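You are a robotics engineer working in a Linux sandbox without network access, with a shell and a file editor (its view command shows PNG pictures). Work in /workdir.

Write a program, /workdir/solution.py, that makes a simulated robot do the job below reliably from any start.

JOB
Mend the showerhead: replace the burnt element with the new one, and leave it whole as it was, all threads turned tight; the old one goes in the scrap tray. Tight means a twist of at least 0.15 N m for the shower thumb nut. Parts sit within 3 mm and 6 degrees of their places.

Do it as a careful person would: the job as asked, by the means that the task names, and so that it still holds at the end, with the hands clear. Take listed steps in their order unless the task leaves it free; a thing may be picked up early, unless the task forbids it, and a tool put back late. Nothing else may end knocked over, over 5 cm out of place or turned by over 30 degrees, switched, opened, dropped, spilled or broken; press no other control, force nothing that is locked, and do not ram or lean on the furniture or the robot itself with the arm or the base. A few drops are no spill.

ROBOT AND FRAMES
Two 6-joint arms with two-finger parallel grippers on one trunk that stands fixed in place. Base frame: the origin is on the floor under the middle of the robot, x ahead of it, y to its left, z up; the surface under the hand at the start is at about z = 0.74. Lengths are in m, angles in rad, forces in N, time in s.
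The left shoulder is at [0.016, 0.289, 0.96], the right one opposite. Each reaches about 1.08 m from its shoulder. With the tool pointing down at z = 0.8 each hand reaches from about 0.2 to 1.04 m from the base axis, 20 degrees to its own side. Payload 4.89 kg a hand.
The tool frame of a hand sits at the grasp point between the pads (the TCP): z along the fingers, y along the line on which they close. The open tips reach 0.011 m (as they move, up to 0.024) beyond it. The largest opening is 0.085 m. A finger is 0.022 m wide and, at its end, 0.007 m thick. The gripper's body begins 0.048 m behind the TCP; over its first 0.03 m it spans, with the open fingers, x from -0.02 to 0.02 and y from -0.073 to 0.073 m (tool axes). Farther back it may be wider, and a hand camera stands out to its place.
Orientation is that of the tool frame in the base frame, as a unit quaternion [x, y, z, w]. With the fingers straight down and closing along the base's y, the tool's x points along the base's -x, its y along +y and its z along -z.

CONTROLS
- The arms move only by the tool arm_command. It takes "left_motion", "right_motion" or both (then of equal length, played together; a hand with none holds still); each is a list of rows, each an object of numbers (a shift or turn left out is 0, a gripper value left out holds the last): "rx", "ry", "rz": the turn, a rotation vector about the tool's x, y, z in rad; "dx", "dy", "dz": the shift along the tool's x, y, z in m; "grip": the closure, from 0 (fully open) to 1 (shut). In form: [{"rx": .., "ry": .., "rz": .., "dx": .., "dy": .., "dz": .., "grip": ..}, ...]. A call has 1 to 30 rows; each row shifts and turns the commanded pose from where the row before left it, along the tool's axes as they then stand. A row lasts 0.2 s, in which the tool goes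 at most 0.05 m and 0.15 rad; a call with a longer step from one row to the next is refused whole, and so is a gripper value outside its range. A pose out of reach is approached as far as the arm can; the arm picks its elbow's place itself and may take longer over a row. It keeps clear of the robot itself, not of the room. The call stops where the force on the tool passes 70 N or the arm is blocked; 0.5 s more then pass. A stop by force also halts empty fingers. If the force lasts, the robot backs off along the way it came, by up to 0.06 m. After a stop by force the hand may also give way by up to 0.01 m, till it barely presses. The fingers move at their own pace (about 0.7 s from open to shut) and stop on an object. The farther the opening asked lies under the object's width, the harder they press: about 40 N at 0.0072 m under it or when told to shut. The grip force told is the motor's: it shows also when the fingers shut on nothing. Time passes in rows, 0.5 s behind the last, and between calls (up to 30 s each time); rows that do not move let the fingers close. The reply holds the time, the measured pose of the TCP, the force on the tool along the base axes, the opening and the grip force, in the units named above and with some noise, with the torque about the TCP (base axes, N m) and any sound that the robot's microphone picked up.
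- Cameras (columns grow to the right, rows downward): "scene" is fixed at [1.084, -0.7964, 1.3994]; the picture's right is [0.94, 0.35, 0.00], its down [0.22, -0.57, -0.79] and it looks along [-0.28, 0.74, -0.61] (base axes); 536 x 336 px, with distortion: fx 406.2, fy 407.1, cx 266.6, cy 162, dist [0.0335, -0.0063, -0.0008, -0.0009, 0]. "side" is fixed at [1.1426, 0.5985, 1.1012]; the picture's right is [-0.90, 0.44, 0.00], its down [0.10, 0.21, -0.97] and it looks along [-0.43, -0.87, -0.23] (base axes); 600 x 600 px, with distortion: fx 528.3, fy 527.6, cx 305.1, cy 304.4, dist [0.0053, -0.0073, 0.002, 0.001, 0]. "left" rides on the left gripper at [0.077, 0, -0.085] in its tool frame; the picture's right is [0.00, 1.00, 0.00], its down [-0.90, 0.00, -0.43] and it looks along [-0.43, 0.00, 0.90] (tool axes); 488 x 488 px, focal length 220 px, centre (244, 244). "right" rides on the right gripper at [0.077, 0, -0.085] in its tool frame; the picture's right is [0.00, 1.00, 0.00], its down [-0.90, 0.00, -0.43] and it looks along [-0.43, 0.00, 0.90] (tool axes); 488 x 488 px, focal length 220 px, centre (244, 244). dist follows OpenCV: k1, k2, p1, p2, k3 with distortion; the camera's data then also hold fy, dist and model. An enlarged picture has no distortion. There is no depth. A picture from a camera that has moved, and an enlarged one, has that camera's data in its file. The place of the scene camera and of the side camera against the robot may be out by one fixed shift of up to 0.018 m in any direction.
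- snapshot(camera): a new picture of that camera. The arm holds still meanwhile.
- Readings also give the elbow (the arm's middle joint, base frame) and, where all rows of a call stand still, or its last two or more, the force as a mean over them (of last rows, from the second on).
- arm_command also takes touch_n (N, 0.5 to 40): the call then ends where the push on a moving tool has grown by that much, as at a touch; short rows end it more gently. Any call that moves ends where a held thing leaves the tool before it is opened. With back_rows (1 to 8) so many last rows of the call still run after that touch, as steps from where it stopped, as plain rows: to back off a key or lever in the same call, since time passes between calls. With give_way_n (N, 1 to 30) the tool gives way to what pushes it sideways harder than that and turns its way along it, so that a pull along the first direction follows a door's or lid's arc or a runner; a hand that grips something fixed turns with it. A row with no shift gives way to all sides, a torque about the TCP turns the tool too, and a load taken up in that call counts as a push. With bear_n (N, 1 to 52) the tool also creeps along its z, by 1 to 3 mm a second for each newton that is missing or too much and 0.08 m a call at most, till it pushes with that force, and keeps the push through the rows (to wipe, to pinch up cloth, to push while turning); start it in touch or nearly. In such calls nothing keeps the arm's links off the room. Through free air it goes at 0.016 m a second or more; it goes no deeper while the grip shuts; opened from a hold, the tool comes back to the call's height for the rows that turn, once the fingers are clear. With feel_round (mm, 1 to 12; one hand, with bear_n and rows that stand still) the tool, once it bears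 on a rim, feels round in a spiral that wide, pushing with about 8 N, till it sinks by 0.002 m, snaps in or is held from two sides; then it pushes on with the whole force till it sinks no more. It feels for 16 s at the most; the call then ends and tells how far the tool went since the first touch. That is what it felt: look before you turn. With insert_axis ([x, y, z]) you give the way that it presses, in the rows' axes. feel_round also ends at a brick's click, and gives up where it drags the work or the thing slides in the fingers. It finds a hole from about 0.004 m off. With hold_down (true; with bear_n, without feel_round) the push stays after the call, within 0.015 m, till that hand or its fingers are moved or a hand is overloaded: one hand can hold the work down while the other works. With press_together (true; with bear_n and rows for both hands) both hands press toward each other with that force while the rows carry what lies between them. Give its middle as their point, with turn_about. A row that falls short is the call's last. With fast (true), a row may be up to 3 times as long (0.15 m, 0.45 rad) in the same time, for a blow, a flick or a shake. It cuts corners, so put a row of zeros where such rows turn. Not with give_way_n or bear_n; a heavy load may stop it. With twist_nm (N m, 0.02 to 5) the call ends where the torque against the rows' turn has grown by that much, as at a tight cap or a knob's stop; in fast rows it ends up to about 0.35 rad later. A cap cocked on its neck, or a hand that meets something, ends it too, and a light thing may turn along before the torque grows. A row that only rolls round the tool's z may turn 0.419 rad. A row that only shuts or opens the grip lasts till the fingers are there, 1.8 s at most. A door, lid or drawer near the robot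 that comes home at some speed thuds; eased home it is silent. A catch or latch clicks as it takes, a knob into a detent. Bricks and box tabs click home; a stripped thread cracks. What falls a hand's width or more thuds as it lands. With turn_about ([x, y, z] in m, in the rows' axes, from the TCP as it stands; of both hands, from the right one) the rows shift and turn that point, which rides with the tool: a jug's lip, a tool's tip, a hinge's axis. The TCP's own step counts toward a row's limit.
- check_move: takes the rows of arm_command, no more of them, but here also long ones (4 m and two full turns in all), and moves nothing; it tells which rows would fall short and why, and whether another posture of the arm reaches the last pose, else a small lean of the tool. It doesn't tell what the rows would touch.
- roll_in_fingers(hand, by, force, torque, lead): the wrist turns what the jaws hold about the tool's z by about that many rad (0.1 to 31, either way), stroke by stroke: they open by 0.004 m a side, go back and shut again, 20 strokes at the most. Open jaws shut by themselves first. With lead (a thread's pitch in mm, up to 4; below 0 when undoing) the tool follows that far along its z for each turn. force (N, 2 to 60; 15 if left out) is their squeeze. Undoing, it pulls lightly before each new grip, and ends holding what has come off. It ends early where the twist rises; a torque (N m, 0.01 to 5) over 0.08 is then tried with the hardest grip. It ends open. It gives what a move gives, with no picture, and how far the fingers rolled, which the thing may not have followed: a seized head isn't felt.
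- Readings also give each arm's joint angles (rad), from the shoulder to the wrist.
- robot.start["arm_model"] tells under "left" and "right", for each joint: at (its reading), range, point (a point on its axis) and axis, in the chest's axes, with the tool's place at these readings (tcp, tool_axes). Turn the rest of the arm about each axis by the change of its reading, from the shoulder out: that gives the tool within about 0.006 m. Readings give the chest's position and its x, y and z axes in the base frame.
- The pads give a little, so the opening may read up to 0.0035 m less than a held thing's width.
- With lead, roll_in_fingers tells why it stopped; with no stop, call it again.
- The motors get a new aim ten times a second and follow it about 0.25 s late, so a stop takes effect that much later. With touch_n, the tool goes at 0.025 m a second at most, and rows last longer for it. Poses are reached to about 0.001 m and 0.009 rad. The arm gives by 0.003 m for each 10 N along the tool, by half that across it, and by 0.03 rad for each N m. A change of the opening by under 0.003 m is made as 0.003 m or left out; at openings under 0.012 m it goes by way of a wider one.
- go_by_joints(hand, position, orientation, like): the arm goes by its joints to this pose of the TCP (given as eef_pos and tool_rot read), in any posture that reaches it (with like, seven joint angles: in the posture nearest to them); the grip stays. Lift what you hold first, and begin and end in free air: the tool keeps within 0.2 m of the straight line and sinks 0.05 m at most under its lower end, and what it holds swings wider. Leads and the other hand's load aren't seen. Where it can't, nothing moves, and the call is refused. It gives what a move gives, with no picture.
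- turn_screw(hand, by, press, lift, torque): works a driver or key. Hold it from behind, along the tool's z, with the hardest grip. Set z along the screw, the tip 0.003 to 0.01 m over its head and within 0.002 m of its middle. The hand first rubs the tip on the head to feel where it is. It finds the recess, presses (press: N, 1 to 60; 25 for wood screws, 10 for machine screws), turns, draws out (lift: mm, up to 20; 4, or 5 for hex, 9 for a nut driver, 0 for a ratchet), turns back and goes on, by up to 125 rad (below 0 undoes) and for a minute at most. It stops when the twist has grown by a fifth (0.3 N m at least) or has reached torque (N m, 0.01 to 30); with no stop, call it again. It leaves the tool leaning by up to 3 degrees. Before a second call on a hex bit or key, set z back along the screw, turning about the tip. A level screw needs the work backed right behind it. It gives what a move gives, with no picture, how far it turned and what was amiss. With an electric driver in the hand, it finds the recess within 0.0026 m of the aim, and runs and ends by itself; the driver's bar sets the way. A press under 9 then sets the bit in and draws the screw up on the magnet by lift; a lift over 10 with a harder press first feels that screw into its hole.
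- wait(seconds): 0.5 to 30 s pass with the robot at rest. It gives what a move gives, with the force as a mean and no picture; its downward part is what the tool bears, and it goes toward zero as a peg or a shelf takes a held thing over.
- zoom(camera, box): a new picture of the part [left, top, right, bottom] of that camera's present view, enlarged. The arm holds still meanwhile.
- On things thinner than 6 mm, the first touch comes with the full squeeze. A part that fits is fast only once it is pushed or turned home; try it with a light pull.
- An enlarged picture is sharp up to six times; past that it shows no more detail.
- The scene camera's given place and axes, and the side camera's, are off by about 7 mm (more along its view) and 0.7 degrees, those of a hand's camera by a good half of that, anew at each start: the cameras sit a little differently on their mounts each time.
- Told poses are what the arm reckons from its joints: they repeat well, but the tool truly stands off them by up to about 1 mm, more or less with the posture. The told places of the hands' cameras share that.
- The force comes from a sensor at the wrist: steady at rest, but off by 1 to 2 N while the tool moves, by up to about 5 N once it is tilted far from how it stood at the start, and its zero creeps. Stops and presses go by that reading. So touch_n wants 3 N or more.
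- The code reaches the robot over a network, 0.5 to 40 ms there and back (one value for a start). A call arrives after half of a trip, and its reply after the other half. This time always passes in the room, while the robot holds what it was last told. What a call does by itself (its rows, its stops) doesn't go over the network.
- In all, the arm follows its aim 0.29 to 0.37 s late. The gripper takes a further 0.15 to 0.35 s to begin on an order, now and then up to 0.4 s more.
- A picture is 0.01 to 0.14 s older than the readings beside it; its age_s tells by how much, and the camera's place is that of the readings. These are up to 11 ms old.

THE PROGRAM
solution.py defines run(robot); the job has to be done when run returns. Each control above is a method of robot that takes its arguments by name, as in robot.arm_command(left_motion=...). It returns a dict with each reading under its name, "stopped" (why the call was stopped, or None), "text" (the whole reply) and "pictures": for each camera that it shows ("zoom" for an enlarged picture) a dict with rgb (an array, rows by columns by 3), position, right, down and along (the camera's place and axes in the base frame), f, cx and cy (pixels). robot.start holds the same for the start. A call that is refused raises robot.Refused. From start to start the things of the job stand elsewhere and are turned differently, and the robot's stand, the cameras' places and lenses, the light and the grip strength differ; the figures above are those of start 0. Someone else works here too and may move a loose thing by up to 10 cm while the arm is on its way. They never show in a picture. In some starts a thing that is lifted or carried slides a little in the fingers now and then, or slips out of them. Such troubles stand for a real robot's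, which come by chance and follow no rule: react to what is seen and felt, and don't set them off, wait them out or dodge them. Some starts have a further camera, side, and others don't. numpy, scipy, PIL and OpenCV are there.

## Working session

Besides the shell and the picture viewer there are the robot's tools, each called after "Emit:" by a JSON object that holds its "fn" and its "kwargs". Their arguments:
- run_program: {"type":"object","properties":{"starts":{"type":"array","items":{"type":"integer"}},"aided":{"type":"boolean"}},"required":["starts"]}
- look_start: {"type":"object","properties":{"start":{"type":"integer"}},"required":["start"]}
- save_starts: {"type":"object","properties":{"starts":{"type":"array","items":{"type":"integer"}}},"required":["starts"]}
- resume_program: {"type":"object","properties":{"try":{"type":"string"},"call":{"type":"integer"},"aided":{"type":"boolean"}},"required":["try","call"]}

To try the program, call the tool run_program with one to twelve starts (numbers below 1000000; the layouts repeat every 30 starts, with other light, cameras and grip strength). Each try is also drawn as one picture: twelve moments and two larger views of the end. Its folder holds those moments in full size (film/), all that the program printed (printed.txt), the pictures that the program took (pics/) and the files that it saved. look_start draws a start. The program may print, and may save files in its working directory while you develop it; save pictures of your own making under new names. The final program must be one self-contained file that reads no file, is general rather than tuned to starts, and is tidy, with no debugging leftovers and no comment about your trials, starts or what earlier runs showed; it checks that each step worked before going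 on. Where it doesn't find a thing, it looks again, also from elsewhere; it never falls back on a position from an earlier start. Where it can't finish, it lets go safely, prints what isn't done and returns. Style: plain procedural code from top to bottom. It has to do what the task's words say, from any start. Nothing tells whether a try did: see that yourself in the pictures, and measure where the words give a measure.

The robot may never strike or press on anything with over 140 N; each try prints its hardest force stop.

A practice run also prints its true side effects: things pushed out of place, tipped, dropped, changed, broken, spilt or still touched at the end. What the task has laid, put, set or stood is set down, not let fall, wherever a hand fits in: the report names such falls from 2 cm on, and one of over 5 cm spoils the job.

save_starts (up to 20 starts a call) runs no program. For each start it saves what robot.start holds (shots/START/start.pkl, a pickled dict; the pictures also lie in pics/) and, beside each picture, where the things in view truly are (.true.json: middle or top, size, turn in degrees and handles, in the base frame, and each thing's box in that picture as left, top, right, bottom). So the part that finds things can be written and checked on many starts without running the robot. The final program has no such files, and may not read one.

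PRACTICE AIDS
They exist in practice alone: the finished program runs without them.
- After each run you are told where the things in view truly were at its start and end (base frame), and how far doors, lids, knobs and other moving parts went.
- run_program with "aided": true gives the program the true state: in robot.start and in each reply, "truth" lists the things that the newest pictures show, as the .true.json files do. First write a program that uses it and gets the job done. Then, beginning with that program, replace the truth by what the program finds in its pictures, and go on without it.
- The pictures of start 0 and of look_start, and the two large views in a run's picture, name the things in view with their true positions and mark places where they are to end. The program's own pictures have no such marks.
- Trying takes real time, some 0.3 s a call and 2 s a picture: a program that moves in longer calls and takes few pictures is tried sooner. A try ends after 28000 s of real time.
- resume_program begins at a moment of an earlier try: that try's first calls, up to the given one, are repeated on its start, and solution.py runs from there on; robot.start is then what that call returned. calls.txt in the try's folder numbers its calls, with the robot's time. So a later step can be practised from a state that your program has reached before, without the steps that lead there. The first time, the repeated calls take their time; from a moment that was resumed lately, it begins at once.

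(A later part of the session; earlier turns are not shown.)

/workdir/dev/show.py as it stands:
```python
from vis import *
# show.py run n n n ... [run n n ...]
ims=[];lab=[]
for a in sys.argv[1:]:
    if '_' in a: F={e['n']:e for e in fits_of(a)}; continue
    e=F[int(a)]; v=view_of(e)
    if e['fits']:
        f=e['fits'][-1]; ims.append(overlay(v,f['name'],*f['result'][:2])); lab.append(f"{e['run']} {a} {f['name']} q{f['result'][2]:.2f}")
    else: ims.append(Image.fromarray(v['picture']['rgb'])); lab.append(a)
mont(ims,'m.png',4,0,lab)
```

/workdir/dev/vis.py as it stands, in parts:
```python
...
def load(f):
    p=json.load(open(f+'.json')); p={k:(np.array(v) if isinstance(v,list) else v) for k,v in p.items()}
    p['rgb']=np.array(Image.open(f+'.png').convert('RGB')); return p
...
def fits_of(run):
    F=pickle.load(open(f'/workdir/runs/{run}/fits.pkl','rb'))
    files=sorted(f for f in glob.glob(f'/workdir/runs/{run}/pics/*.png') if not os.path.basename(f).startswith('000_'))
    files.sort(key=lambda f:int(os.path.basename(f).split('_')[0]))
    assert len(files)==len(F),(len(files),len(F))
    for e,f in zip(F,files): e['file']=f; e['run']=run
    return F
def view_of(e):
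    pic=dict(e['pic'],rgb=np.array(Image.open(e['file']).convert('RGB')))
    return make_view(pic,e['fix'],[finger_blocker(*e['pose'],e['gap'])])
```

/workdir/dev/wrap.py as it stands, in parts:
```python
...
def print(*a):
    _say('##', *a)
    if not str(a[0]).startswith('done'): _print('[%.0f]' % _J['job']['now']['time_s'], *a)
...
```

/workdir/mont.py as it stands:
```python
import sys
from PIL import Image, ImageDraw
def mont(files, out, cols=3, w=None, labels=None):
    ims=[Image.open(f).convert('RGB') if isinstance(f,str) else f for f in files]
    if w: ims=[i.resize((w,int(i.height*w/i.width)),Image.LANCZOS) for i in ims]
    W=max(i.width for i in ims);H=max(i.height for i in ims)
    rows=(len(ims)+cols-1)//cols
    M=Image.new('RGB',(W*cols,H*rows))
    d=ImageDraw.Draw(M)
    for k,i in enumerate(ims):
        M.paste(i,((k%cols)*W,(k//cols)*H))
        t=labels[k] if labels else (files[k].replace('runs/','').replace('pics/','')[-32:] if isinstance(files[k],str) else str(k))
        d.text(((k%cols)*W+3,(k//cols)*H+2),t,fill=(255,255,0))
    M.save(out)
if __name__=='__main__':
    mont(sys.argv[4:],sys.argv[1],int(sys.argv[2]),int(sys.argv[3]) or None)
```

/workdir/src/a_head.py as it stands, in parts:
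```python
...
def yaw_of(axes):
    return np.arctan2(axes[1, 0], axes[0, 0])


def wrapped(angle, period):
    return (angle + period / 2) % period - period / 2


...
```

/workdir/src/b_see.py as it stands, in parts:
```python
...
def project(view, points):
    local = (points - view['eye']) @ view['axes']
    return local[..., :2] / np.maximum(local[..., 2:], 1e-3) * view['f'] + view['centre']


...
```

```bash
cd /workdir; export PYTHONPATH=$PYTHONPATH:/workdir:/workdir/dev; awk '$1>478 && $1<600' runs/023_start6/log.txt | grep -v "go_ 0" | cut -c1-190; echo; awk '$1>335 && $1<386' runs/023_start5/log.txt | grep -v "go_ 0"| cut -c1-170
```

```text
 478.9 c329 arm 1 r [ 810.4 -407.5  902.9] [-90.    0.1] F [-0.5  0.4  1.8] Mz -0.02 gap 0.0414 f 0.2
 481.3 c331 arm 4 r [ 809.9 -407.7  778.2] [-90.    0.2] F [-0.4 -0.2  1.5] Mz 0.0 gap 0.0414 f 0.1
 482.4 c332 arm 2 touch_n r [ 809.8 -407.6  772.2] [-90.    0.1] F [-0.7  0.6  1.4] Mz -0.03 gap 0.0414 f 0.1
 484.5 c333 arm 1 r [ 809.8 -407.6  772.3] [-90.    0.1] F [-0.5  0.2  1.4] Mz -0.02 gap 0.0175 f 32.7
 487.0 c334 arm 9 r [ 810.  -407.8  901.7] [-90.   0.] F [-0.1  0.   0.5] Mz -0.02 gap 0.0175 f 33.5
 489.1 c335 arm 7 r [ 883.6 -175.4  902.2] [-90.   0.] F [-0.8  0.5  1.2] Mz -0.03 gap 0.0175 f 33.2
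 490.0 c337   fit rose q 1.00 [ 884.1 -112.   781.3] moved [ 0.2  0.1 -0. ] yaw -21.6 tilt 0.0 err [ 0.1 -0.  -0.7] yaw 113 tilt 0 t 0.0
 491.1 c338 arm 2 r [ 884.  -112.8  902.5] [-90.   0.] F [-0.3  0.   0.9] Mz -0.03 gap 0.0175 f 33.5
 494.6 c340 arm 13 touch_n r [ 884.3 -111.9  880.4] [-90.    0.1] F [0.4 0.  1.7] Mz -0.01 gap 0.0175 f 32.6 stopped in row 10 (right hand): the force on the tool changed by as much as was a
 495.7 c341 arm 5 touch_n r [ 884.3 -111.9  880.4] [-90.    0.1] F [0.3 0.1 2. ] Mz -0.01 gap 0.0175 f 33.0 stopped in row 3 (right hand): the force on the tool changed by as much as was ask
 497.2 c342 arm 1 r [ 884.3 -111.9  880.4] [-90.   0.] F [0.2 0.3 1.4] Mz -0.01 gap 0.0407 f 0.0
 498.1 c343 arm 1 r [ 884.2 -112.2  901.6] [-90.    0.1] F [-0.4 -0.1  1.4] Mz -0.02 gap 0.0407 f 0.1
 499.4 c344 arm 1 r [ 884.3 -112.2  901.8] [-90.    0.1] F [-0.4  0.1  1.1] Mz -0.01 gap 0.0129 f 0.0
 503.3 c346 arm 14 touch_n r [ 883.3 -112.5  885. ] [-90.   0.] F [-2.6  0.4  2.8] Mz -0.01 gap 0.0133 f 0.4 stopped in row 13 (right hand): the force on the tool changed by as much as was a
 504.5 c347 arm 5 touch_n r [ 882.9 -112.3  883.6] [-90.   0.] F [-2.7 -0.9  2.5] Mz -0.01 gap 0.0133 f 0.9 stopped in row 4 (right hand): the force on the tool changed by as much as was ask
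 505.9 c348 arm 5 touch_n r [ 882.9 -112.6  883.2] [-90.   0.] F [-2.3 -1.   2.1] Mz 0.0 gap 0.0133 f 0.8 stopped in row 4 (right hand): the force on the tool changed by as much as was asked
 507.6 c349 arm 2 r [ 884.2 -112.2  894.8] [-90.   0.] F [-0.8  0.2  0.5] Mz -0.01 gap 0.041 f 0.0
 508.4 c350 arm 1 r [ 884.2 -112.2  901.5] [-90.   0.] F [-0.4 -0.3  0.3] Mz -0.03 gap 0.041 f 0.1
 509.4 c352   fit rose q 0.92 [ 884.8 -112.7  781.3] moved [ 0.7 -0.7  0. ] yaw -20.1 tilt 0.0 err [-0.2 -0.7 -0.7] yaw 115 tilt 0 t 0.0
 509.4 c353   fit washer q 0.42 [ 883.7 -110.4  845.3] moved [-1.1  2.3  0. ] yaw -0.0 tilt 0.0 err [-2.3  1.6  2.3] yaw 102 tilt 47 t 0.1
 509.4 ## trouble: the washer is not seen on its seat
 510.4 c355   fit rose q 0.94 [ 884.7 -112.8  781.3] moved [-0.1 -0.1  0. ] yaw -20.1 tilt 0.0 err [-0.3 -0.8 -0.7] yaw 115 tilt 0 t 0.0
 510.4 c356   fit washer q 0.40 [ 883.6 -110.5  845.3] moved [-1.1  2.2  0. ] yaw 0.0 tilt 0.0 err [-2.4  1.5  2.3] yaw 102 tilt 47 t 0.1
 512.1 c357 arm 1 r [ 880.4 -114.6  902.5] [-90.   0.] F [-0.5 -0.1  0.8] Mz -0.03 gap 0.0851 f 0.0
 515.5 c358 arm 12 r [ 759.7 -150.3 1156.6] [0.  0.1] F [-0.2  0.6  0.8] Mz -0.02 gap 0.0851 f 0.2
 517.4 c361 arm 1 r [ 759.8 -150.3 1157.6] [-0.  0.] F [-0.2  0.2  1. ] Mz -0.02 gap 0.0851 f 0.0
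 518.2    candidates washer [692.  256.2] [847.3 -32. ] [ 941.  -103.4]
 521.9 c364 arm 12 r [657.4 219.5 903. ] [-90.2  -0.3] F [0.2 0.1 1.1] Mz -0.01 gap 0.0851 f 0.0
 522.7 c366   fit washer q 0.28 [663.7 235.4 747.3] moved [-28.3 -20.8  -0. ] yaw -0.0 tilt 0.0 err [-222.3  347.4  -95.7] yaw 102 tilt 47 t 0.3
 525.3 c367 arm 8 r [844.9 -33.5 902.7] [-90.1  -0.1] F [-0.3  0.   1. ] Mz -0.02 gap 0.0851 f 0.1
 526.2 c369   fit washer q 0.20 [858.3 -57.7 747.3] moved [ 11.  -25.6   0. ] yaw 0.0 tilt 0.0 err [-27.7  54.3 -95.7] yaw 102 tilt 47 t 0.3
 527.8 c370 arm 3 r [ 883.4 -124.4  902.2] [-90.2  -0.1] F [-0.3  0.   1.1] Mz -0.02 gap 0.0851 f 0.1
 528.6 c372   fit washer q 0.11 [917.6 -78.5 747.3] moved [-23.3  24.9   0. ] yaw -0.0 tilt 0.0 err [ 31.6  33.5 -95.7] yaw 102 tilt 47 t 0.2
 529.8 c373 arm 1 r [ 883.4 -124.2  902.1] [-90.2  -0.2] F [0.1 0.8 0.7] Mz -0.02 gap 0.0851 f 0.1
 532.9 c374 arm 12 r [ 759.4 -400.5 1157.1] [ 0.  -0.2] F [ 0.2 -0.2  1.4] Mz -0.01 gap 0.0851 f 0.1
 533.8    candidates washer [839.9 -21.4]
 537.4 c377 arm 12 r [839.4 -21.2 903. ] [-90.2   0.2] F [-0.2  0.2  1.1] Mz -0.02 gap 0.0851 f 0.0
 538.3 c379   fit washer q 0.15 [840.8 -16.1 747.3] moved [1.  5.3 0. ] yaw -0.1 tilt 0.0 err [-45.2  95.9 -95.7] yaw 102 tilt 47 t 0.2
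 539.4 c380 arm 1 r [839.5 -21.6 902.7] [-90.2   0.2] F [-0.4 -0.2  1.3] Mz -0.01 gap 0.0851 f 0.1
 542.5 c381 arm 12 r [ 700.1    0.2 1156.4] [-0.  0.] F [-0.1  0.2  0.7] Mz -0.02 gap 0.0851 f 0.0
 543.4    candidates washer [726.9 252.2] [657.7 252. ] [853.2 -30.3]
 546.9 c384 arm 12 r [676.  201.3 902.7] [-90.    0.2] F [-0.8  0.   1.5] Mz -0.01 gap 0.0851 f 0.1
 547.8 c386   fit washer q 0.28 [728.3 236.8 747.3] moved [  1.4 -15.5   0. ] yaw -0.0 tilt 0.0 err [-157.7  348.8  -95.7] yaw 102 tilt 47 t 0.3
 549.2 c387 arm 2 r [641.7 233.6 902.2] [-89.8   0.2] F [-0.2 -0.6  1.1] Mz -0.02 gap 0.0851 f 0.1
 550.1 c389   fit washer q 0.25 [629.9 274.6 747.3] moved [-27.8  22.7   0. ] yaw -0.0 tilt 0.0 err [-256.1  386.6  -95.7] yaw 102 tilt 47 t 0.3
 552.9 c390 arm 9 r [844.9 -34.5 902.6] [-89.8   0.3] F [-0.6  0.3  1. ] Mz -0.02 gap 0.0851 f 0.0
 553.8 c392   fit washer q 0.20 [858.  -57.6 747.3] moved [  4.7 -27.3   0. ] yaw 0.0 tilt 0.0 err [-28.   54.4 -95.7] yaw 102 tilt 47 t 0.2
 554.9 c393 arm 1 r [845.  -34.5 902.5] [-89.8   0.2] F [-0.5  0.6  0.8] Mz -0.02 gap 0.0851 f 0.1
 558.0 c394 arm 12 r [ 759.9 -150.7 1156.6] [ 0.1 -0.3] F [-0.2  0.   1. ] Mz -0.04 gap 0.0851 f 0.0
 558.9    candidates washer [691.5 255.8] [847.5 -31.7] [ 941.4 -103.4]
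 562.5 c397 arm 12 r [ 884.5 -189.6  957.1] [-90.2  -0.1] F [-0.7 -0.4  1.3] Mz -0.01 gap 0.0851 f 0.1
 564.3 c400 arm 1 r [ 910.2 -212.6  958. ] [-90.2  -0. ] F [-1.  -0.1  0.8] Mz -0.01 gap 0.0851 f 0.0
 566.7 c403 arm 4 r [865.1 -78.1 957.1] [-90.2  -0.1] F [-0.5 -0.2  0.7] Mz -0.04 gap 0.0851 f 0.0
 569.0 c406 arm 4 r [ 764.5 -189.7  957.1] [-90.2   0.2] F [-0.5  0.4  0.7] Mz -0.03 gap 0.0851 f 0.0
 569.9 c408   anyhow washer q 0.64 mid [ 886.  -112.6  855.6] tilt 48 err [ 0.  -0.6 -0.4] tilt 47 t 7
 569.9    likeness 0.56
 577.4 c409 arm 1 r [ 764.7 -189.4  957.5] [-90.2  -0. ] F [-0.6  0.5  0.4] Mz -0.02 gap 0.0851 f 0.1
 580.5 c410 arm 12 r [ 760.1 -149.9 1157. ] [-0.  -0.1] F [-1.2  0.2  0.7] Mz -0.02 gap 0.0851 f 0.0
 583.1 c413 arm 1 r [ 760.1 -150.1 1157.1] [ 0.1 -0.2] F [-1.3  0.   1.2] Mz -0.02 gap 0.0414 f 0.0
 585.6 c414 arm 9 r [ 903.4 -113.7  914. ] [ -3.9 -14.1] F [-0.8 -0.3  1.4] Mz 0.01 gap 0.0414 f 0.1
 587.3 c416 arm 1 r [ 903.5 -113.7  898.8] [ -3.9 -14.3] F [-0.5 -0.1  1.4] Mz 0.01 gap 0.0414 f 0.1
 588.6 c417 arm 3 touch_n r [ 903.4 -113.5  884.8] [ -3.9 -14.3] F [-0.2  0.3  2.3] Mz 0.0 gap 0.0414 f 0.1
 590.8 c418 arm 1 r [ 903.4 -113.6  884.6] [ -3.9 -14.3] F [-0.4  0.3  2.4] Mz -0.01 gap 0.0 f 26.5
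 590.8 ## trouble: the washer is not between the fingers
 592.3 c419 arm 1 r [ 903.4 -113.6  884.6] [ -3.9 -14.3] F [-0.4  0.2  2.3] Mz 0.0 gap 0.0452 f 0.1
 593.2 c420 arm 1 r [ 903.1 -113.7  914.6] [ -3.9 -14.3] F [-0.9  0.   0.5] Mz 0.0 gap 0.0452 f 0.0
 594.5 c421 arm 2 r [ 861.4 -111.2  914.8] [-3.9 -0.1] F [0.1 0.1 1.4] Mz 0.0 gap 0.0452 f 0.0
 595.9 c422 arm 1 r [ 861.3 -111.   914.5] [-3.9 -0.1] F [ 0.3 -0.1  1.7] Mz 0.0 gap 0.0851 f 0.0
 598.0 c423 arm 7 r [ 760.  -150.3 1157. ] [-0.2 -0.1] F [0.  0.4 0.8] Mz -0.02 gap 0.0851 f 0.0

 336.9 c225 arm 3 r [ 713.8 -387.3  808. ] [-88.4   0.1] F [-0.2 -0.1  0.5] Mz -0.03 gap 0.0408 f 0.0
 338.4 c226 arm 4 touch_n r [ 713.5 -387.5  788.9] [-88.4   0.1] F [-0.2 -0.4  0.3] Mz -0.01 gap 0.0408 f 0.1
 339.9 c227 arm 1 r [ 713.5 -387.5  788.7] [-88.4   0.1] F [-0.2 -0.2  0.4] Mz -0.01 gap 0.0223 f 32.9
 342.4 c228 arm 9 r [ 714.1 -387.4  912.4] [-88.4   0.1] F [-0.5 -0.2 -0.7] Mz -0.02 gap 0.0223 f 33.3
 343.7 c229 arm 3 r [ 785.9 -333.1  912.2] [-89.7   0. ] F [-0.6 -0.6 -0.2] Mz -0.02 gap 0.0223 f 32.5
 344.6 c231   fit new element q 0.88 [ 785.8 -334.   872.5] moved [-0.  -0.9  0.3] yaw -59.8 tilt 0.2 err [ 0.8 -0.   0.5] yaw -60 tilt 0 t 2.7
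 344.6 c232   fit body q 0.73 [ 786.5 -258.4  748.7] moved [ 0.1  0.3 -0. ] yaw -61.9 tilt 0.0  t 0.3
 349.1 c233 arm 2 r [ 786.4 -257.7  912.3] [-92.3  -0. ] F [-0.2 -0.4 -0.2] Mz -0.03 gap 0.0223 f 32.7
 349.9 c235   fit new element q 0.89 [ 786.5 -258.1  873.1] moved [0.2 0.2 0.4] yaw -62.2 tilt 0.0 err [ 0.5 -0.1  1.1] yaw -62 tilt 0 t 2.1
 358.6 c236 arm 30 touch_n r [ 786.8 -257.5  829.8] [-92.1  -0.1] F [ 0.  -0.1  1. ] Mz -0.01 gap 0.0211 f 33.2 stopped in row 30 (right hand): the force on the tool chan
 359.7 c237 arm 6 touch_n r [ 786.8 -257.5  829.8] [-92.1  -0.1] F [ 0.  -0.3  1.2] Mz 0.0 gap 0.0211 f 32.6 stopped in row 3 (right hand): the force on the tool changed 
 360.8 c238 arm 2 r [ 787.1 -258.2  835.3] [-92.1  -0.1] F [-1.   0.  -0.7] Mz -0.01 gap 0.0211 f 33.0
 362.2 c239 arm 8 touch_n r [ 787.4 -257.9  829.8] [-92.1  -0.1] F [-0.4 -0.4  1.2] Mz -0.01 gap 0.0211 f 32.7 stopped in row 5 (right hand): the force on the tool change
 363.4 c240 arm 6 touch_n r [ 787.4 -257.9  829.8] [-92.1  -0.1] F [ 0.3 -0.2  1.2] Mz -0.01 gap 0.0211 f 32.7 stopped in row 3 (right hand): the force on the tool change
 364.5 c241 arm 2 r [ 785.1 -258.1  835.7] [-92.1  -0.1] F [ 1.2 -1.  -0.6] Mz -0.03 gap 0.0211 f 33.1
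 365.9 c242 arm 8 touch_n r [ 785.2 -257.9  829.6] [-92.1   0. ] F [ 0.5 -0.4  1.1] Mz -0.03 gap 0.0211 f 32.6 stopped in row 4 (right hand): the force on the tool change
 367.0 c243 arm 6 touch_n r [ 785.2 -257.9  829.6] [-92.1   0. ] F [ 0.5 -0.2  1.5] Mz -0.03 gap 0.0211 f 32.9 stopped in row 3 (right hand): the force on the tool change
 368.1 c244 arm 2 r [ 786.9 -257.2  835.5] [-92.1  -0.2] F [-1.3 -2.5  0. ] Mz -0.04 gap 0.0211 f 32.9
 369.6 c245 arm 8 touch_n r [ 787.1 -257.2  829.8] [-92.1  -0.1] F [-0.6 -1.5  0.5] Mz 0.0 gap 0.0211 f 33.1 stopped in row 5 (right hand): the force on the tool changed 
 370.7 c246 arm 6 touch_n r [ 787.1 -257.2  829.8] [-92.1   0. ] F [-0.4 -0.7  1.6] Mz -0.01 gap 0.0211 f 32.7 stopped in row 3 (right hand): the force on the tool change
 371.8 c247 arm 2 r [ 785.9 -258.6  835.6] [-92.1   0. ] F [ 0.3  0.  -0.6] Mz 0.0 gap 0.0211 f 32.5
 373.3 c248 arm 8 touch_n r [ 786.1 -258.8  829.7] [-92.1  -0.1] F [ 0.4 -0.5  0.5] Mz -0.01 gap 0.0211 f 33.5 stopped in row 5 (right hand): the force on the tool change
 374.4 c249 arm 6 touch_n r [ 786.1 -258.8  829.7] [-92.1  -0.1] F [ 0.2 -0.3  0.9] Mz -0.01 gap 0.0211 f 33.0 stopped in row 3 (right hand): the force on the tool change
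 375.5 c250 arm 2 r [ 786.1 -257.5  835.5] [-92.1  -0.1] F [ 0.4 -0.9 -0.6] Mz -0.02 gap 0.0211 f 33.2
 377.0 c251 arm 8 touch_n r [ 786.  -257.3  829.9] [-92.1   0. ] F [ 0.5 -0.8  0.8] Mz -0.02 gap 0.0211 f 33.3 stopped in row 5 (right hand): the force on the tool change
 378.1 c252 arm 6 touch_n r [ 786.  -257.3  829.9] [-92.1   0. ] F [ 0.1 -0.5  1.6] Mz -0.02 gap 0.0211 f 32.9 stopped in row 3 (right hand): the force on the tool change
 379.2 c253 arm 2 r [ 787.4 -258.5  835.9] [-92.1  -0.1] F [-0.2 -0.2 -0.7] Mz -0.03 gap 0.0211 f 33.3
 380.7 c254 arm 8 touch_n r [ 787.  -259.   829.7] [-92.1   0. ] F [-0.5  0.3  1.2] Mz -0.02 gap 0.0211 f 32.5 stopped in row 5 (right hand): the force on the tool change
 381.9 c255 arm 6 touch_n r [ 787.  -259.   829.7] [-92.1   0. ] F [0.2 0.1 1.2] Mz -0.02 gap 0.0211 f 33.2 stopped in row 3 (right hand): the force on the tool changed b
 383.0 c256 arm 2 r [ 787.7 -258.1  835.1] [-92.1  -0.1] F [-0.1 -0.2 -0.5] Mz -0.03 gap 0.0211 f 32.2
 383.0 ## trouble: the new element does not go onto the rod
 384.1 c257 arm 2 r [ 787.7 -258.2  911.7] [-92.1  -0.1] F [-0.1 -0.3 -0.7] Mz -0.02 gap 0.0211 f 33.2
 385.6 c258 arm 4 r [ 713.5 -386.9  912.3] [-90.2  -0.2] F [-0.2 -0.2 -0.2] Mz -0.01 gap 0.0211 f 33.1
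```

```bash
cd /workdir; export PYTHONPATH=$PYTHONPATH:/workdir:/workdir/dev; cat dev/x_washer.py; awk '$1>384 && $1<393' runs/023_start5/log.txt | grep -v "go_ 0"| cut -c1-130; python3 dev/show.py 023_start6 337 352 353 399 402 405 408 426
```

```text
def _run(robot):
    job = begin(robot); name = 'washer'; W = _NAMES[name]
    def truth(tag, ref):
        call(job, 'snapshot', camera='right'); t = _TRUE.get(W)
        c = np.array(t['centre'][:2] + [sum(t['foot_top_z']) / 2 - .0025]) if t else None
        return '%s %s tilt %s gap %.4f f %.1f |' % (tag, (c - ref) * 1e3 if t else None, t and t['tilt'], gap_of(job, 'right'), job['now']['right_finger_force'])
    attempt(job, calibrate); attempt(job, take_off, 'nut')
    spot = free_spot(job, name)
    for sq in (0.0, 0.0175, 0.0, 0.016, 0.019):
        SHAPES[name]['squeeze'] = sq; out = []
        try:
            found = find_on_rod(job, name)
            if found:
                grasp(job, 'right', name, *found, spot); out.append(truth('grip', held_pose(job)[0])); lift(job); out.append(truth('lift', held_pose(job)[0]))
                set_down(job, spot); out.append(truth('down', spot))
            foot, axes = find_loose(job, 'right', name)
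            grasp(job, 'right', name, foot, axes, foot); out.append(truth('\n   grip', held_pose(job)[0])); lift(job); out.append(truth('lift', held_pose(job)[0]))
            look_past_held(job, 'right', job['places']['body']); body = measure_body(job, job['places']['body'], 0.012)
            travel(job, 'right', tcp_for(job, body[0], SIDEWAYS)); out.append(truth('over', held_pose(job)[0]))
            look_at(job, 'right', held_pose(job)[0], 0.022)
            z = seat_of(job, name)[2] + job['held']['foot'][2]
            got = lower(job, 'right', z - 0.001); out.append(truth('\n   low %.1f' % ((got - z) * 1e3), seat_of(job, name)))
            release(job, 'right'); out.append(truth('rel', seat_of(job, name)))
        except Trouble as e:
            out.append(str(e)[:80]); put_back(job)
        _print(sq, *out)
 384.1 c257 arm 2 r [ 787.7 -258.2  911.7] [-92.1  -0.1] F [-0.1 -0.3 -0.7] Mz -0.02 gap 0.0211 f 33.2
 385.6 c258 arm 4 r [ 713.5 -386.9  912.3] [-90.2  -0.2] F [-0.2 -0.2 -0.2] Mz -0.01 gap 0.0211 f 33.1
 387.8 c260 arm 3 r [ 713.5 -387.   806. ] [-90.2  -0.2] F [-0.2 -0.6 -0.4] Mz -0.03 gap 0.0211 f 32.8
 390.1 c261 arm 9 touch_n r [ 713.4 -386.6  788.5] [-90.2  -0.2] F [-0.4 -0.5  1.5] Mz -0.03 gap 0.0211 f 32.8 stopped in row 9 (r
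 391.2 c262 arm 3 touch_n r [ 713.4 -386.6  788.5] [-90.2  -0.2] F [-0.1 -0.7  1.3] Mz -0.03 gap 0.0211 f 32.4 stopped in row 3 (r
 392.5 c263 arm 1 r [ 713.4 -386.6  788.4] [-90.2  -0.2] F [-0.6 -0.5  0.4] Mz -0.03 gap 0.0415 f 0.0Traceback (most recent call last):
  File "/workdir/dev/show.py", line 6, in <module>
    e=F[int(a)]; v=view_of(e)
      ~^^^^^^^^
KeyError: 426
```

View /workdir/m.png

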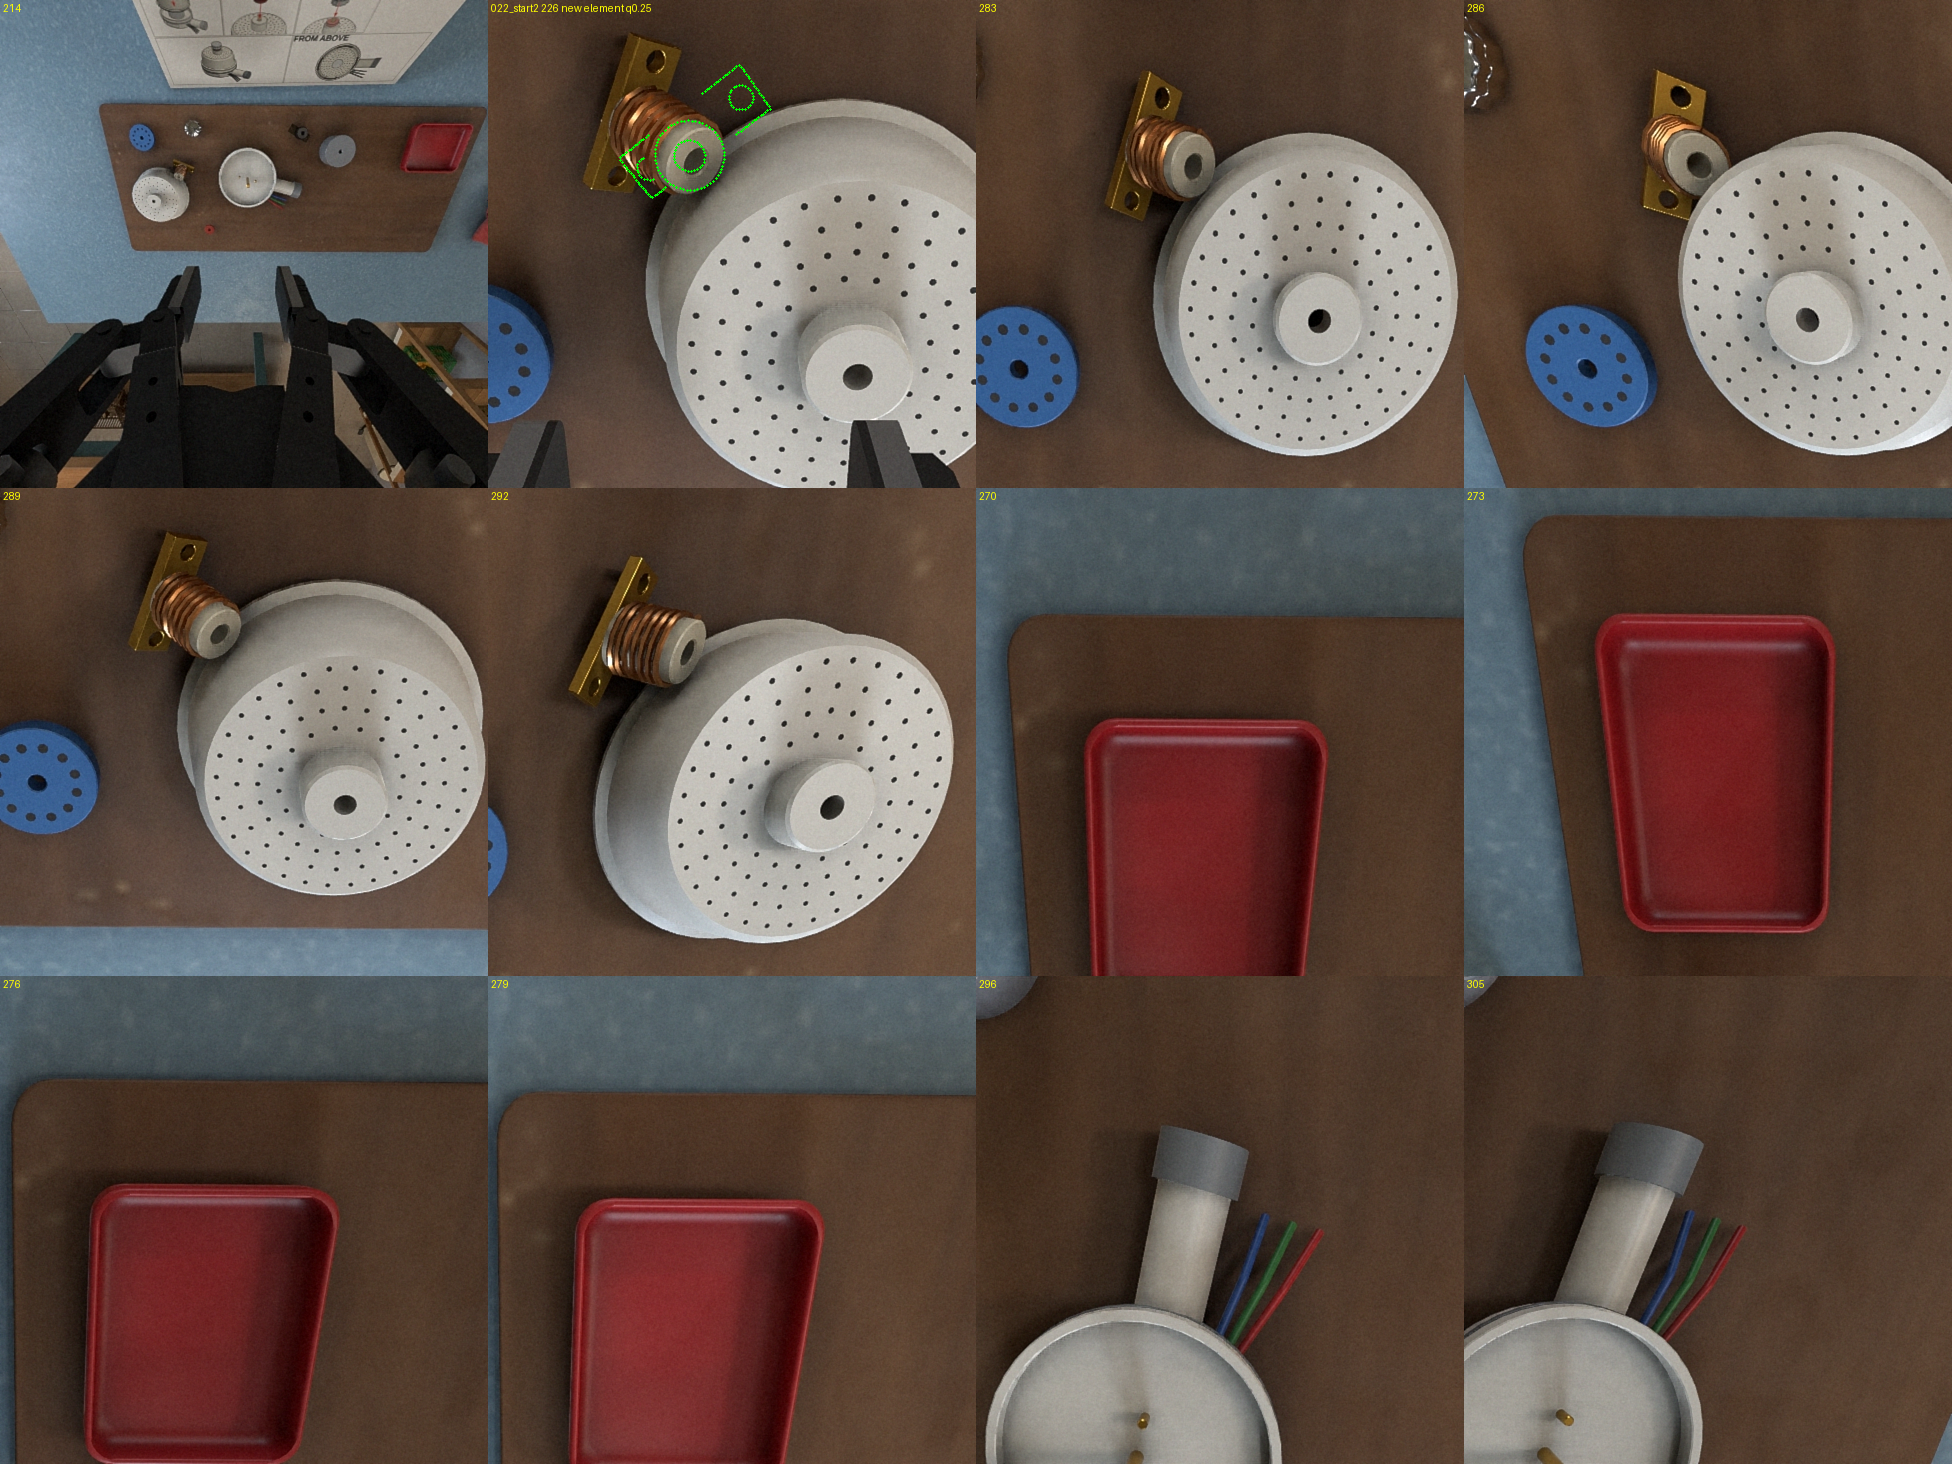

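```bash
cd /workdir; export PYTHONPATH=$PYTHONPATH:/workdir:/workdir/dev; python3 dev/show.py 023_start6 337 353 402 405 023_start5 232 235 && python3 -c "
from PIL import Image; im=Image.open('m.png'); im.resize((im.width*3//4,im.height*3//4)).save('m.png')"; grep "fit body\|fit new" runs/023_start5/log.txt | cut -c1-150
```

```text
  47.5 c33   fit new element q 0.22 [ 760.  -195.1  748.7] moved [ 14.1 -16.4   0. ] yaw -58.9 tilt 0.0 err [ 47.  191.9   0.7] yaw -58 tilt 0 t 0.6
  50.9 c36   fit new element q 0.50 [ 713.4 -387.   748.7] moved [ 4.7 -2.1  0. ] yaw -59.5 tilt 0.0 err [ 0.4 -0.   0.7] yaw -58 tilt 0 t 0.5
 235.8 c151   fit body q 0.79 [ 786.5 -258.5  748.7] moved [-0.3 -0.3  0. ] yaw -13.4 tilt 0.0  t 0.3
 266.7 c174   fit body q 0.76 [ 786.6 -258.4  748.7] moved [0.1 0.1 0. ] yaw -35.8 tilt 0.0  t 0.3
 297.0 c197   fit body q 0.76 [ 786.4 -258.7  748.7] moved [-0.2 -0.2  0. ] yaw -61.6 tilt 0.0  t 0.3
 331.6 c221   fit new element q 0.67 [ 713.8 -387.   748.7] moved [0.5 0.  0. ] yaw -58.2 tilt 0.0 err [0.8 0.  0.7] yaw -58 tilt 0 t 0.5
 344.6 c231   fit new element q 0.88 [ 785.8 -334.   872.5] moved [-0.  -0.9  0.3] yaw -59.8 tilt 0.2 err [ 0.8 -0.   0.5] yaw -60 tilt 0 t 2.7
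 344.6 c232   fit body q 0.73 [ 786.5 -258.4  748.7] moved [ 0.1  0.3 -0. ] yaw -61.9 tilt 0.0  t 0.3
 349.9 c235   fit new element q 0.89 [ 786.5 -258.1  873.1] moved [0.2 0.2 0.4] yaw -62.2 tilt 0.0 err [ 0.5 -0.1  1.1] yaw -62 tilt 0 t 2.1
 403.4 c271   fit new element q 0.67 [ 714.  -386.6  748.7] moved [0.4 0.3 0. ] yaw -67.8 tilt 0.0 err [1.  0.4 0.7] yaw -68 tilt 0 t 0.5
 416.2 c281   fit new element q 0.85 [ 786.8 -333.8  873. ] moved [ 0.4 -0.1  0.5] yaw -60.7 tilt 0.3 err [0.8 0.2 1. ] yaw -61 tilt 0 t 2.3
 416.2 c282   fit body q 0.78 [ 787.6 -258.2  748.7] moved [ 1.1  0.1 -0. ] yaw -60.9 tilt 0.0  t 0.3
 421.0 c285   fit new element q 0.88 [ 787.3 -258.   872.5] moved [-0.2  0.1 -0.1] yaw -60.9 tilt 0.5 err [0.3 0.  1.5] yaw -61 tilt 1 t 2.4
 436.2 c292   fit body q 0.75 [ 787.4 -258.2  748.7] moved [-0.2 -0.   0. ] yaw 74.6 tilt 0.0  t 0.3
 436.2 c293   fit new element q 0.74 [ 787.4 -258.5  778.7] moved [ 0.  -0.2  0. ] yaw -61.5 tilt 0.0 err [ 0.4 -0.5  0.7] yaw -61 tilt 0 t 0.5
 460.2 c310   fit body q 0.82 [ 787.5 -258.5  748.7] moved [ 0.1 -0.3 -0. ] yaw -61.3 tilt 0.0  t 0.3
 476.8 c320   fit body q 0.79 [ 787.3 -258.4  748.7] moved [-0.3  0.1  0. ] yaw -90.4 tilt 0.0  t 0.3
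 508.3 c345   fit body q 0.74 [ 787.5 -258.5  748.7] moved [ 0.2 -0.   0. ] yaw -2.3 tilt 0.0  t 0.2
 521.7 c354   fit body q 0.80 [ 787.3 -258.4  748.7] moved [-0.1  0.1  0. ] yaw 21.8 tilt 0.0  t 0.3
 552.5 c379   fit body q 0.71 [ 787.5 -258.3  748.7] moved [ 0.1  0.  -0. ] yaw 3.9 tilt 0.0  t 0.3
 567.9 c389   fit body q 0.22 [ 787.1 -258.6  748.7] moved [-0.4 -0.2  0. ] yaw 44.5 tilt 0.0  t 0.3
```

View /workdir/m.png

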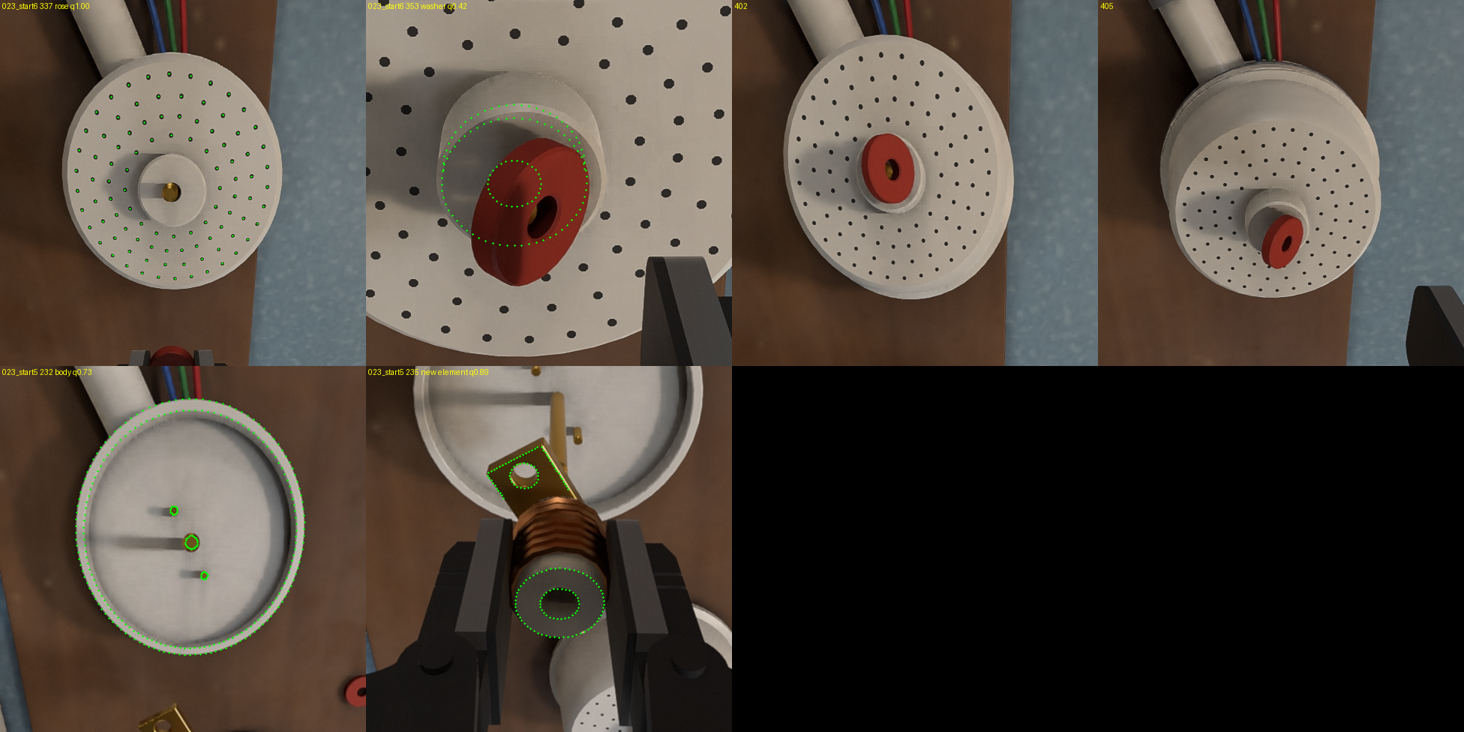

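```bash
cd /workdir; export PYTHONPATH=$PYTHONPATH:/workdir:/workdir/dev; python3 - <<'EOF'
from vis import *
for d in sorted(glob.glob('runs/01[56]_*')+glob.glob('runs/02[023]_*')):
    try: F=pickle.load(open(d+'/fits.pkl','rb'))
    except Exception: continue
    out=[]
    for e in F:
        t=e['truth'].get('new element')
        if t and t['foot_top_z'][0]>.8 and .018<e['gap']<.025:
            out.append('%d/%.1f'%(wrapped(t['yaw']-np.degrees(yaw_of(-e['pose'][1])),180),e['gap']*1e3))
    if out: print(d[5:],' '.join(out[:8]))
EOF
```

```text
015_start10 89/23.1 89/23.1 89/23.1 89/23.1 89/23.1 84/23.1 -89/23.1 -89/23.1
015_start11 0/23.1 0/23.1 1/23.1 1/23.1 0/23.1 0/23.1 0/23.1 0/23.1
015_start31 0/23.1 0/23.1 0/23.1 0/23.1 0/23.1 0/23.1 0/23.1 0/23.1
015_start33 0/23.1 0/23.1 0/23.1 0/23.1 0/23.1 0/23.1 0/23.1 0/23.1
015_start34 0/23.1 0/23.1 0/23.1 0/23.1 0/23.1 0/23.1 0/23.1 0/23.1
015_start35 0/23.2 0/23.2 0/23.2 0/23.2 0/23.2 0/23.2 0/23.2 0/23.2
015_start37 -90/23.2 89/23.2 -90/23.2 89/23.2 -90/23.2 89/23.2 89/23.2 89/23.2
015_start38 89/23.0 89/23.0 89/23.0 89/23.0 89/23.0 89/23.0 89/23.0 89/23.0
015_start39 89/23.1 89/23.1 89/23.1 89/23.1 89/23.1 89/23.1 89/23.1 89/23.1
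015_start40 0/23.2 0/23.2 0/23.2 0/23.2 0/23.2 0/23.2 0/23.2 0/23.2
015_start41 0/23.1 0/23.1 0/23.1 0/23.1 0/23.1 0/23.1 0/23.1 0/23.1
015_start8 89/23.2 89/23.2 89/23.2 89/23.2 -89/23.2 -89/23.2 -89/23.2 -89/23.2
016_start1 29/22.2 29/22.2 30/22.2
016_start10 0/23.1 0/23.1 0/23.1
016_start12 0/23.2 0/23.2 0/23.2
016_start19 0/23.2 0/23.2 0/23.2
016_start2 0/23.0 0/23.0 0/23.0
016_start3 28/22.2 28/22.2 29/22.2
016_start4 0/23.2 0/23.2 0/23.2
016_start5 7/22.8 7/22.8 6/22.8
016_start6 1/23.2 1/23.2 1/23.2
016_start7 0/23.2 0/23.2 0/23.2
016_start8 1/23.2 1/23.2 0/23.2 1/23.2 1/23.2 0/23.2
016_start9 0/23.2 0/23.2 0/23.2 0/23.2
020_start30 31/22.4 31/22.4 30/22.4
020_start33 27/21.9 27/21.9 28/21.9 27/21.9
020_start35 0/23.2 0/23.2 0/23.2 0/23.2
020_start38 2/23.0 2/23.0 1/23.0 1/23.0
020_start41 20/21.5 20/21.5 20/21.5
020_start43 1/23.1 1/23.1 1/23.1
020_start44 0/23.1 0/23.1 0/23.1
020_start45 0/23.2 0/23.2 0/23.2
020_start46 1/23.1 1/23.1 9/22.9 9/22.9 9/22.9 9/22.9
020_start47 0/23.2 0/23.2 0/23.2
020_start48 0/23.1 0/23.1 0/23.1
022_start31 30/22.4 30/22.4 29/22.4 29/22.4 31/22.0 31/22.0 30/22.0 30/22.0
022_start35 29/22.0 29/22.0 28/22.0
022_start41 29/22.4 29/22.4 30/22.4 30/22.4
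023_start2 -29/22.3 -29/22.3 -29/22.3 -30/22.3
023_start3 29/22.2 29/22.2 29/22.2 29/22.2
023_start31 29/22.4 29/22.4 29/22.4
023_start4 28/22.3 28/22.3 28/22.3
023_start5 29/22.3 29/22.3 30/22.3 29/22.3 29/22.3 29/22.3
023_start6 -29/22.4 -29/22.4 -29/22.4 -28/22.4
```

```bash
cd /workdir; export PYTHONPATH=$PYTHONPATH:/workdir:/workdir/dev; python3 - <<'EOF'
from vis import *
ims=[];lab=[]
for r in ['023_start31','023_start2','023_start3','023_start4','023_start5','023_start6']:
    F=fits_of(r)
    w=[e for e in F if e['fits'] and e['fits'][0]['name']=='washer' and e['fits'][0]['guess'][0][2]>.8][0]
    b=[e for e in F if e['fits'] and e['fits'][0]['name']=='rose' and .015<e['gap']<.021][0]
    for e in (w,b):
        v=view_of(e); tip=np.r_[e['fits'][0]['result'][0][:2],e['level']+.106]; u=project(v,tip); s=.011*v['f']/np.linalg.norm(tip-v['eye'])
        ims.append(Image.fromarray(v['picture']['rgb']).resize((200,200),Image.BICUBIC,box=(u[0]-s,u[1]-s,u[0]+s,u[1]+s))); lab.append(r[4:])
mont(ims[::2]+ims[1::2],'m.png',6,0,lab[::2]*2)
EOF
```

```text
(no output)
```

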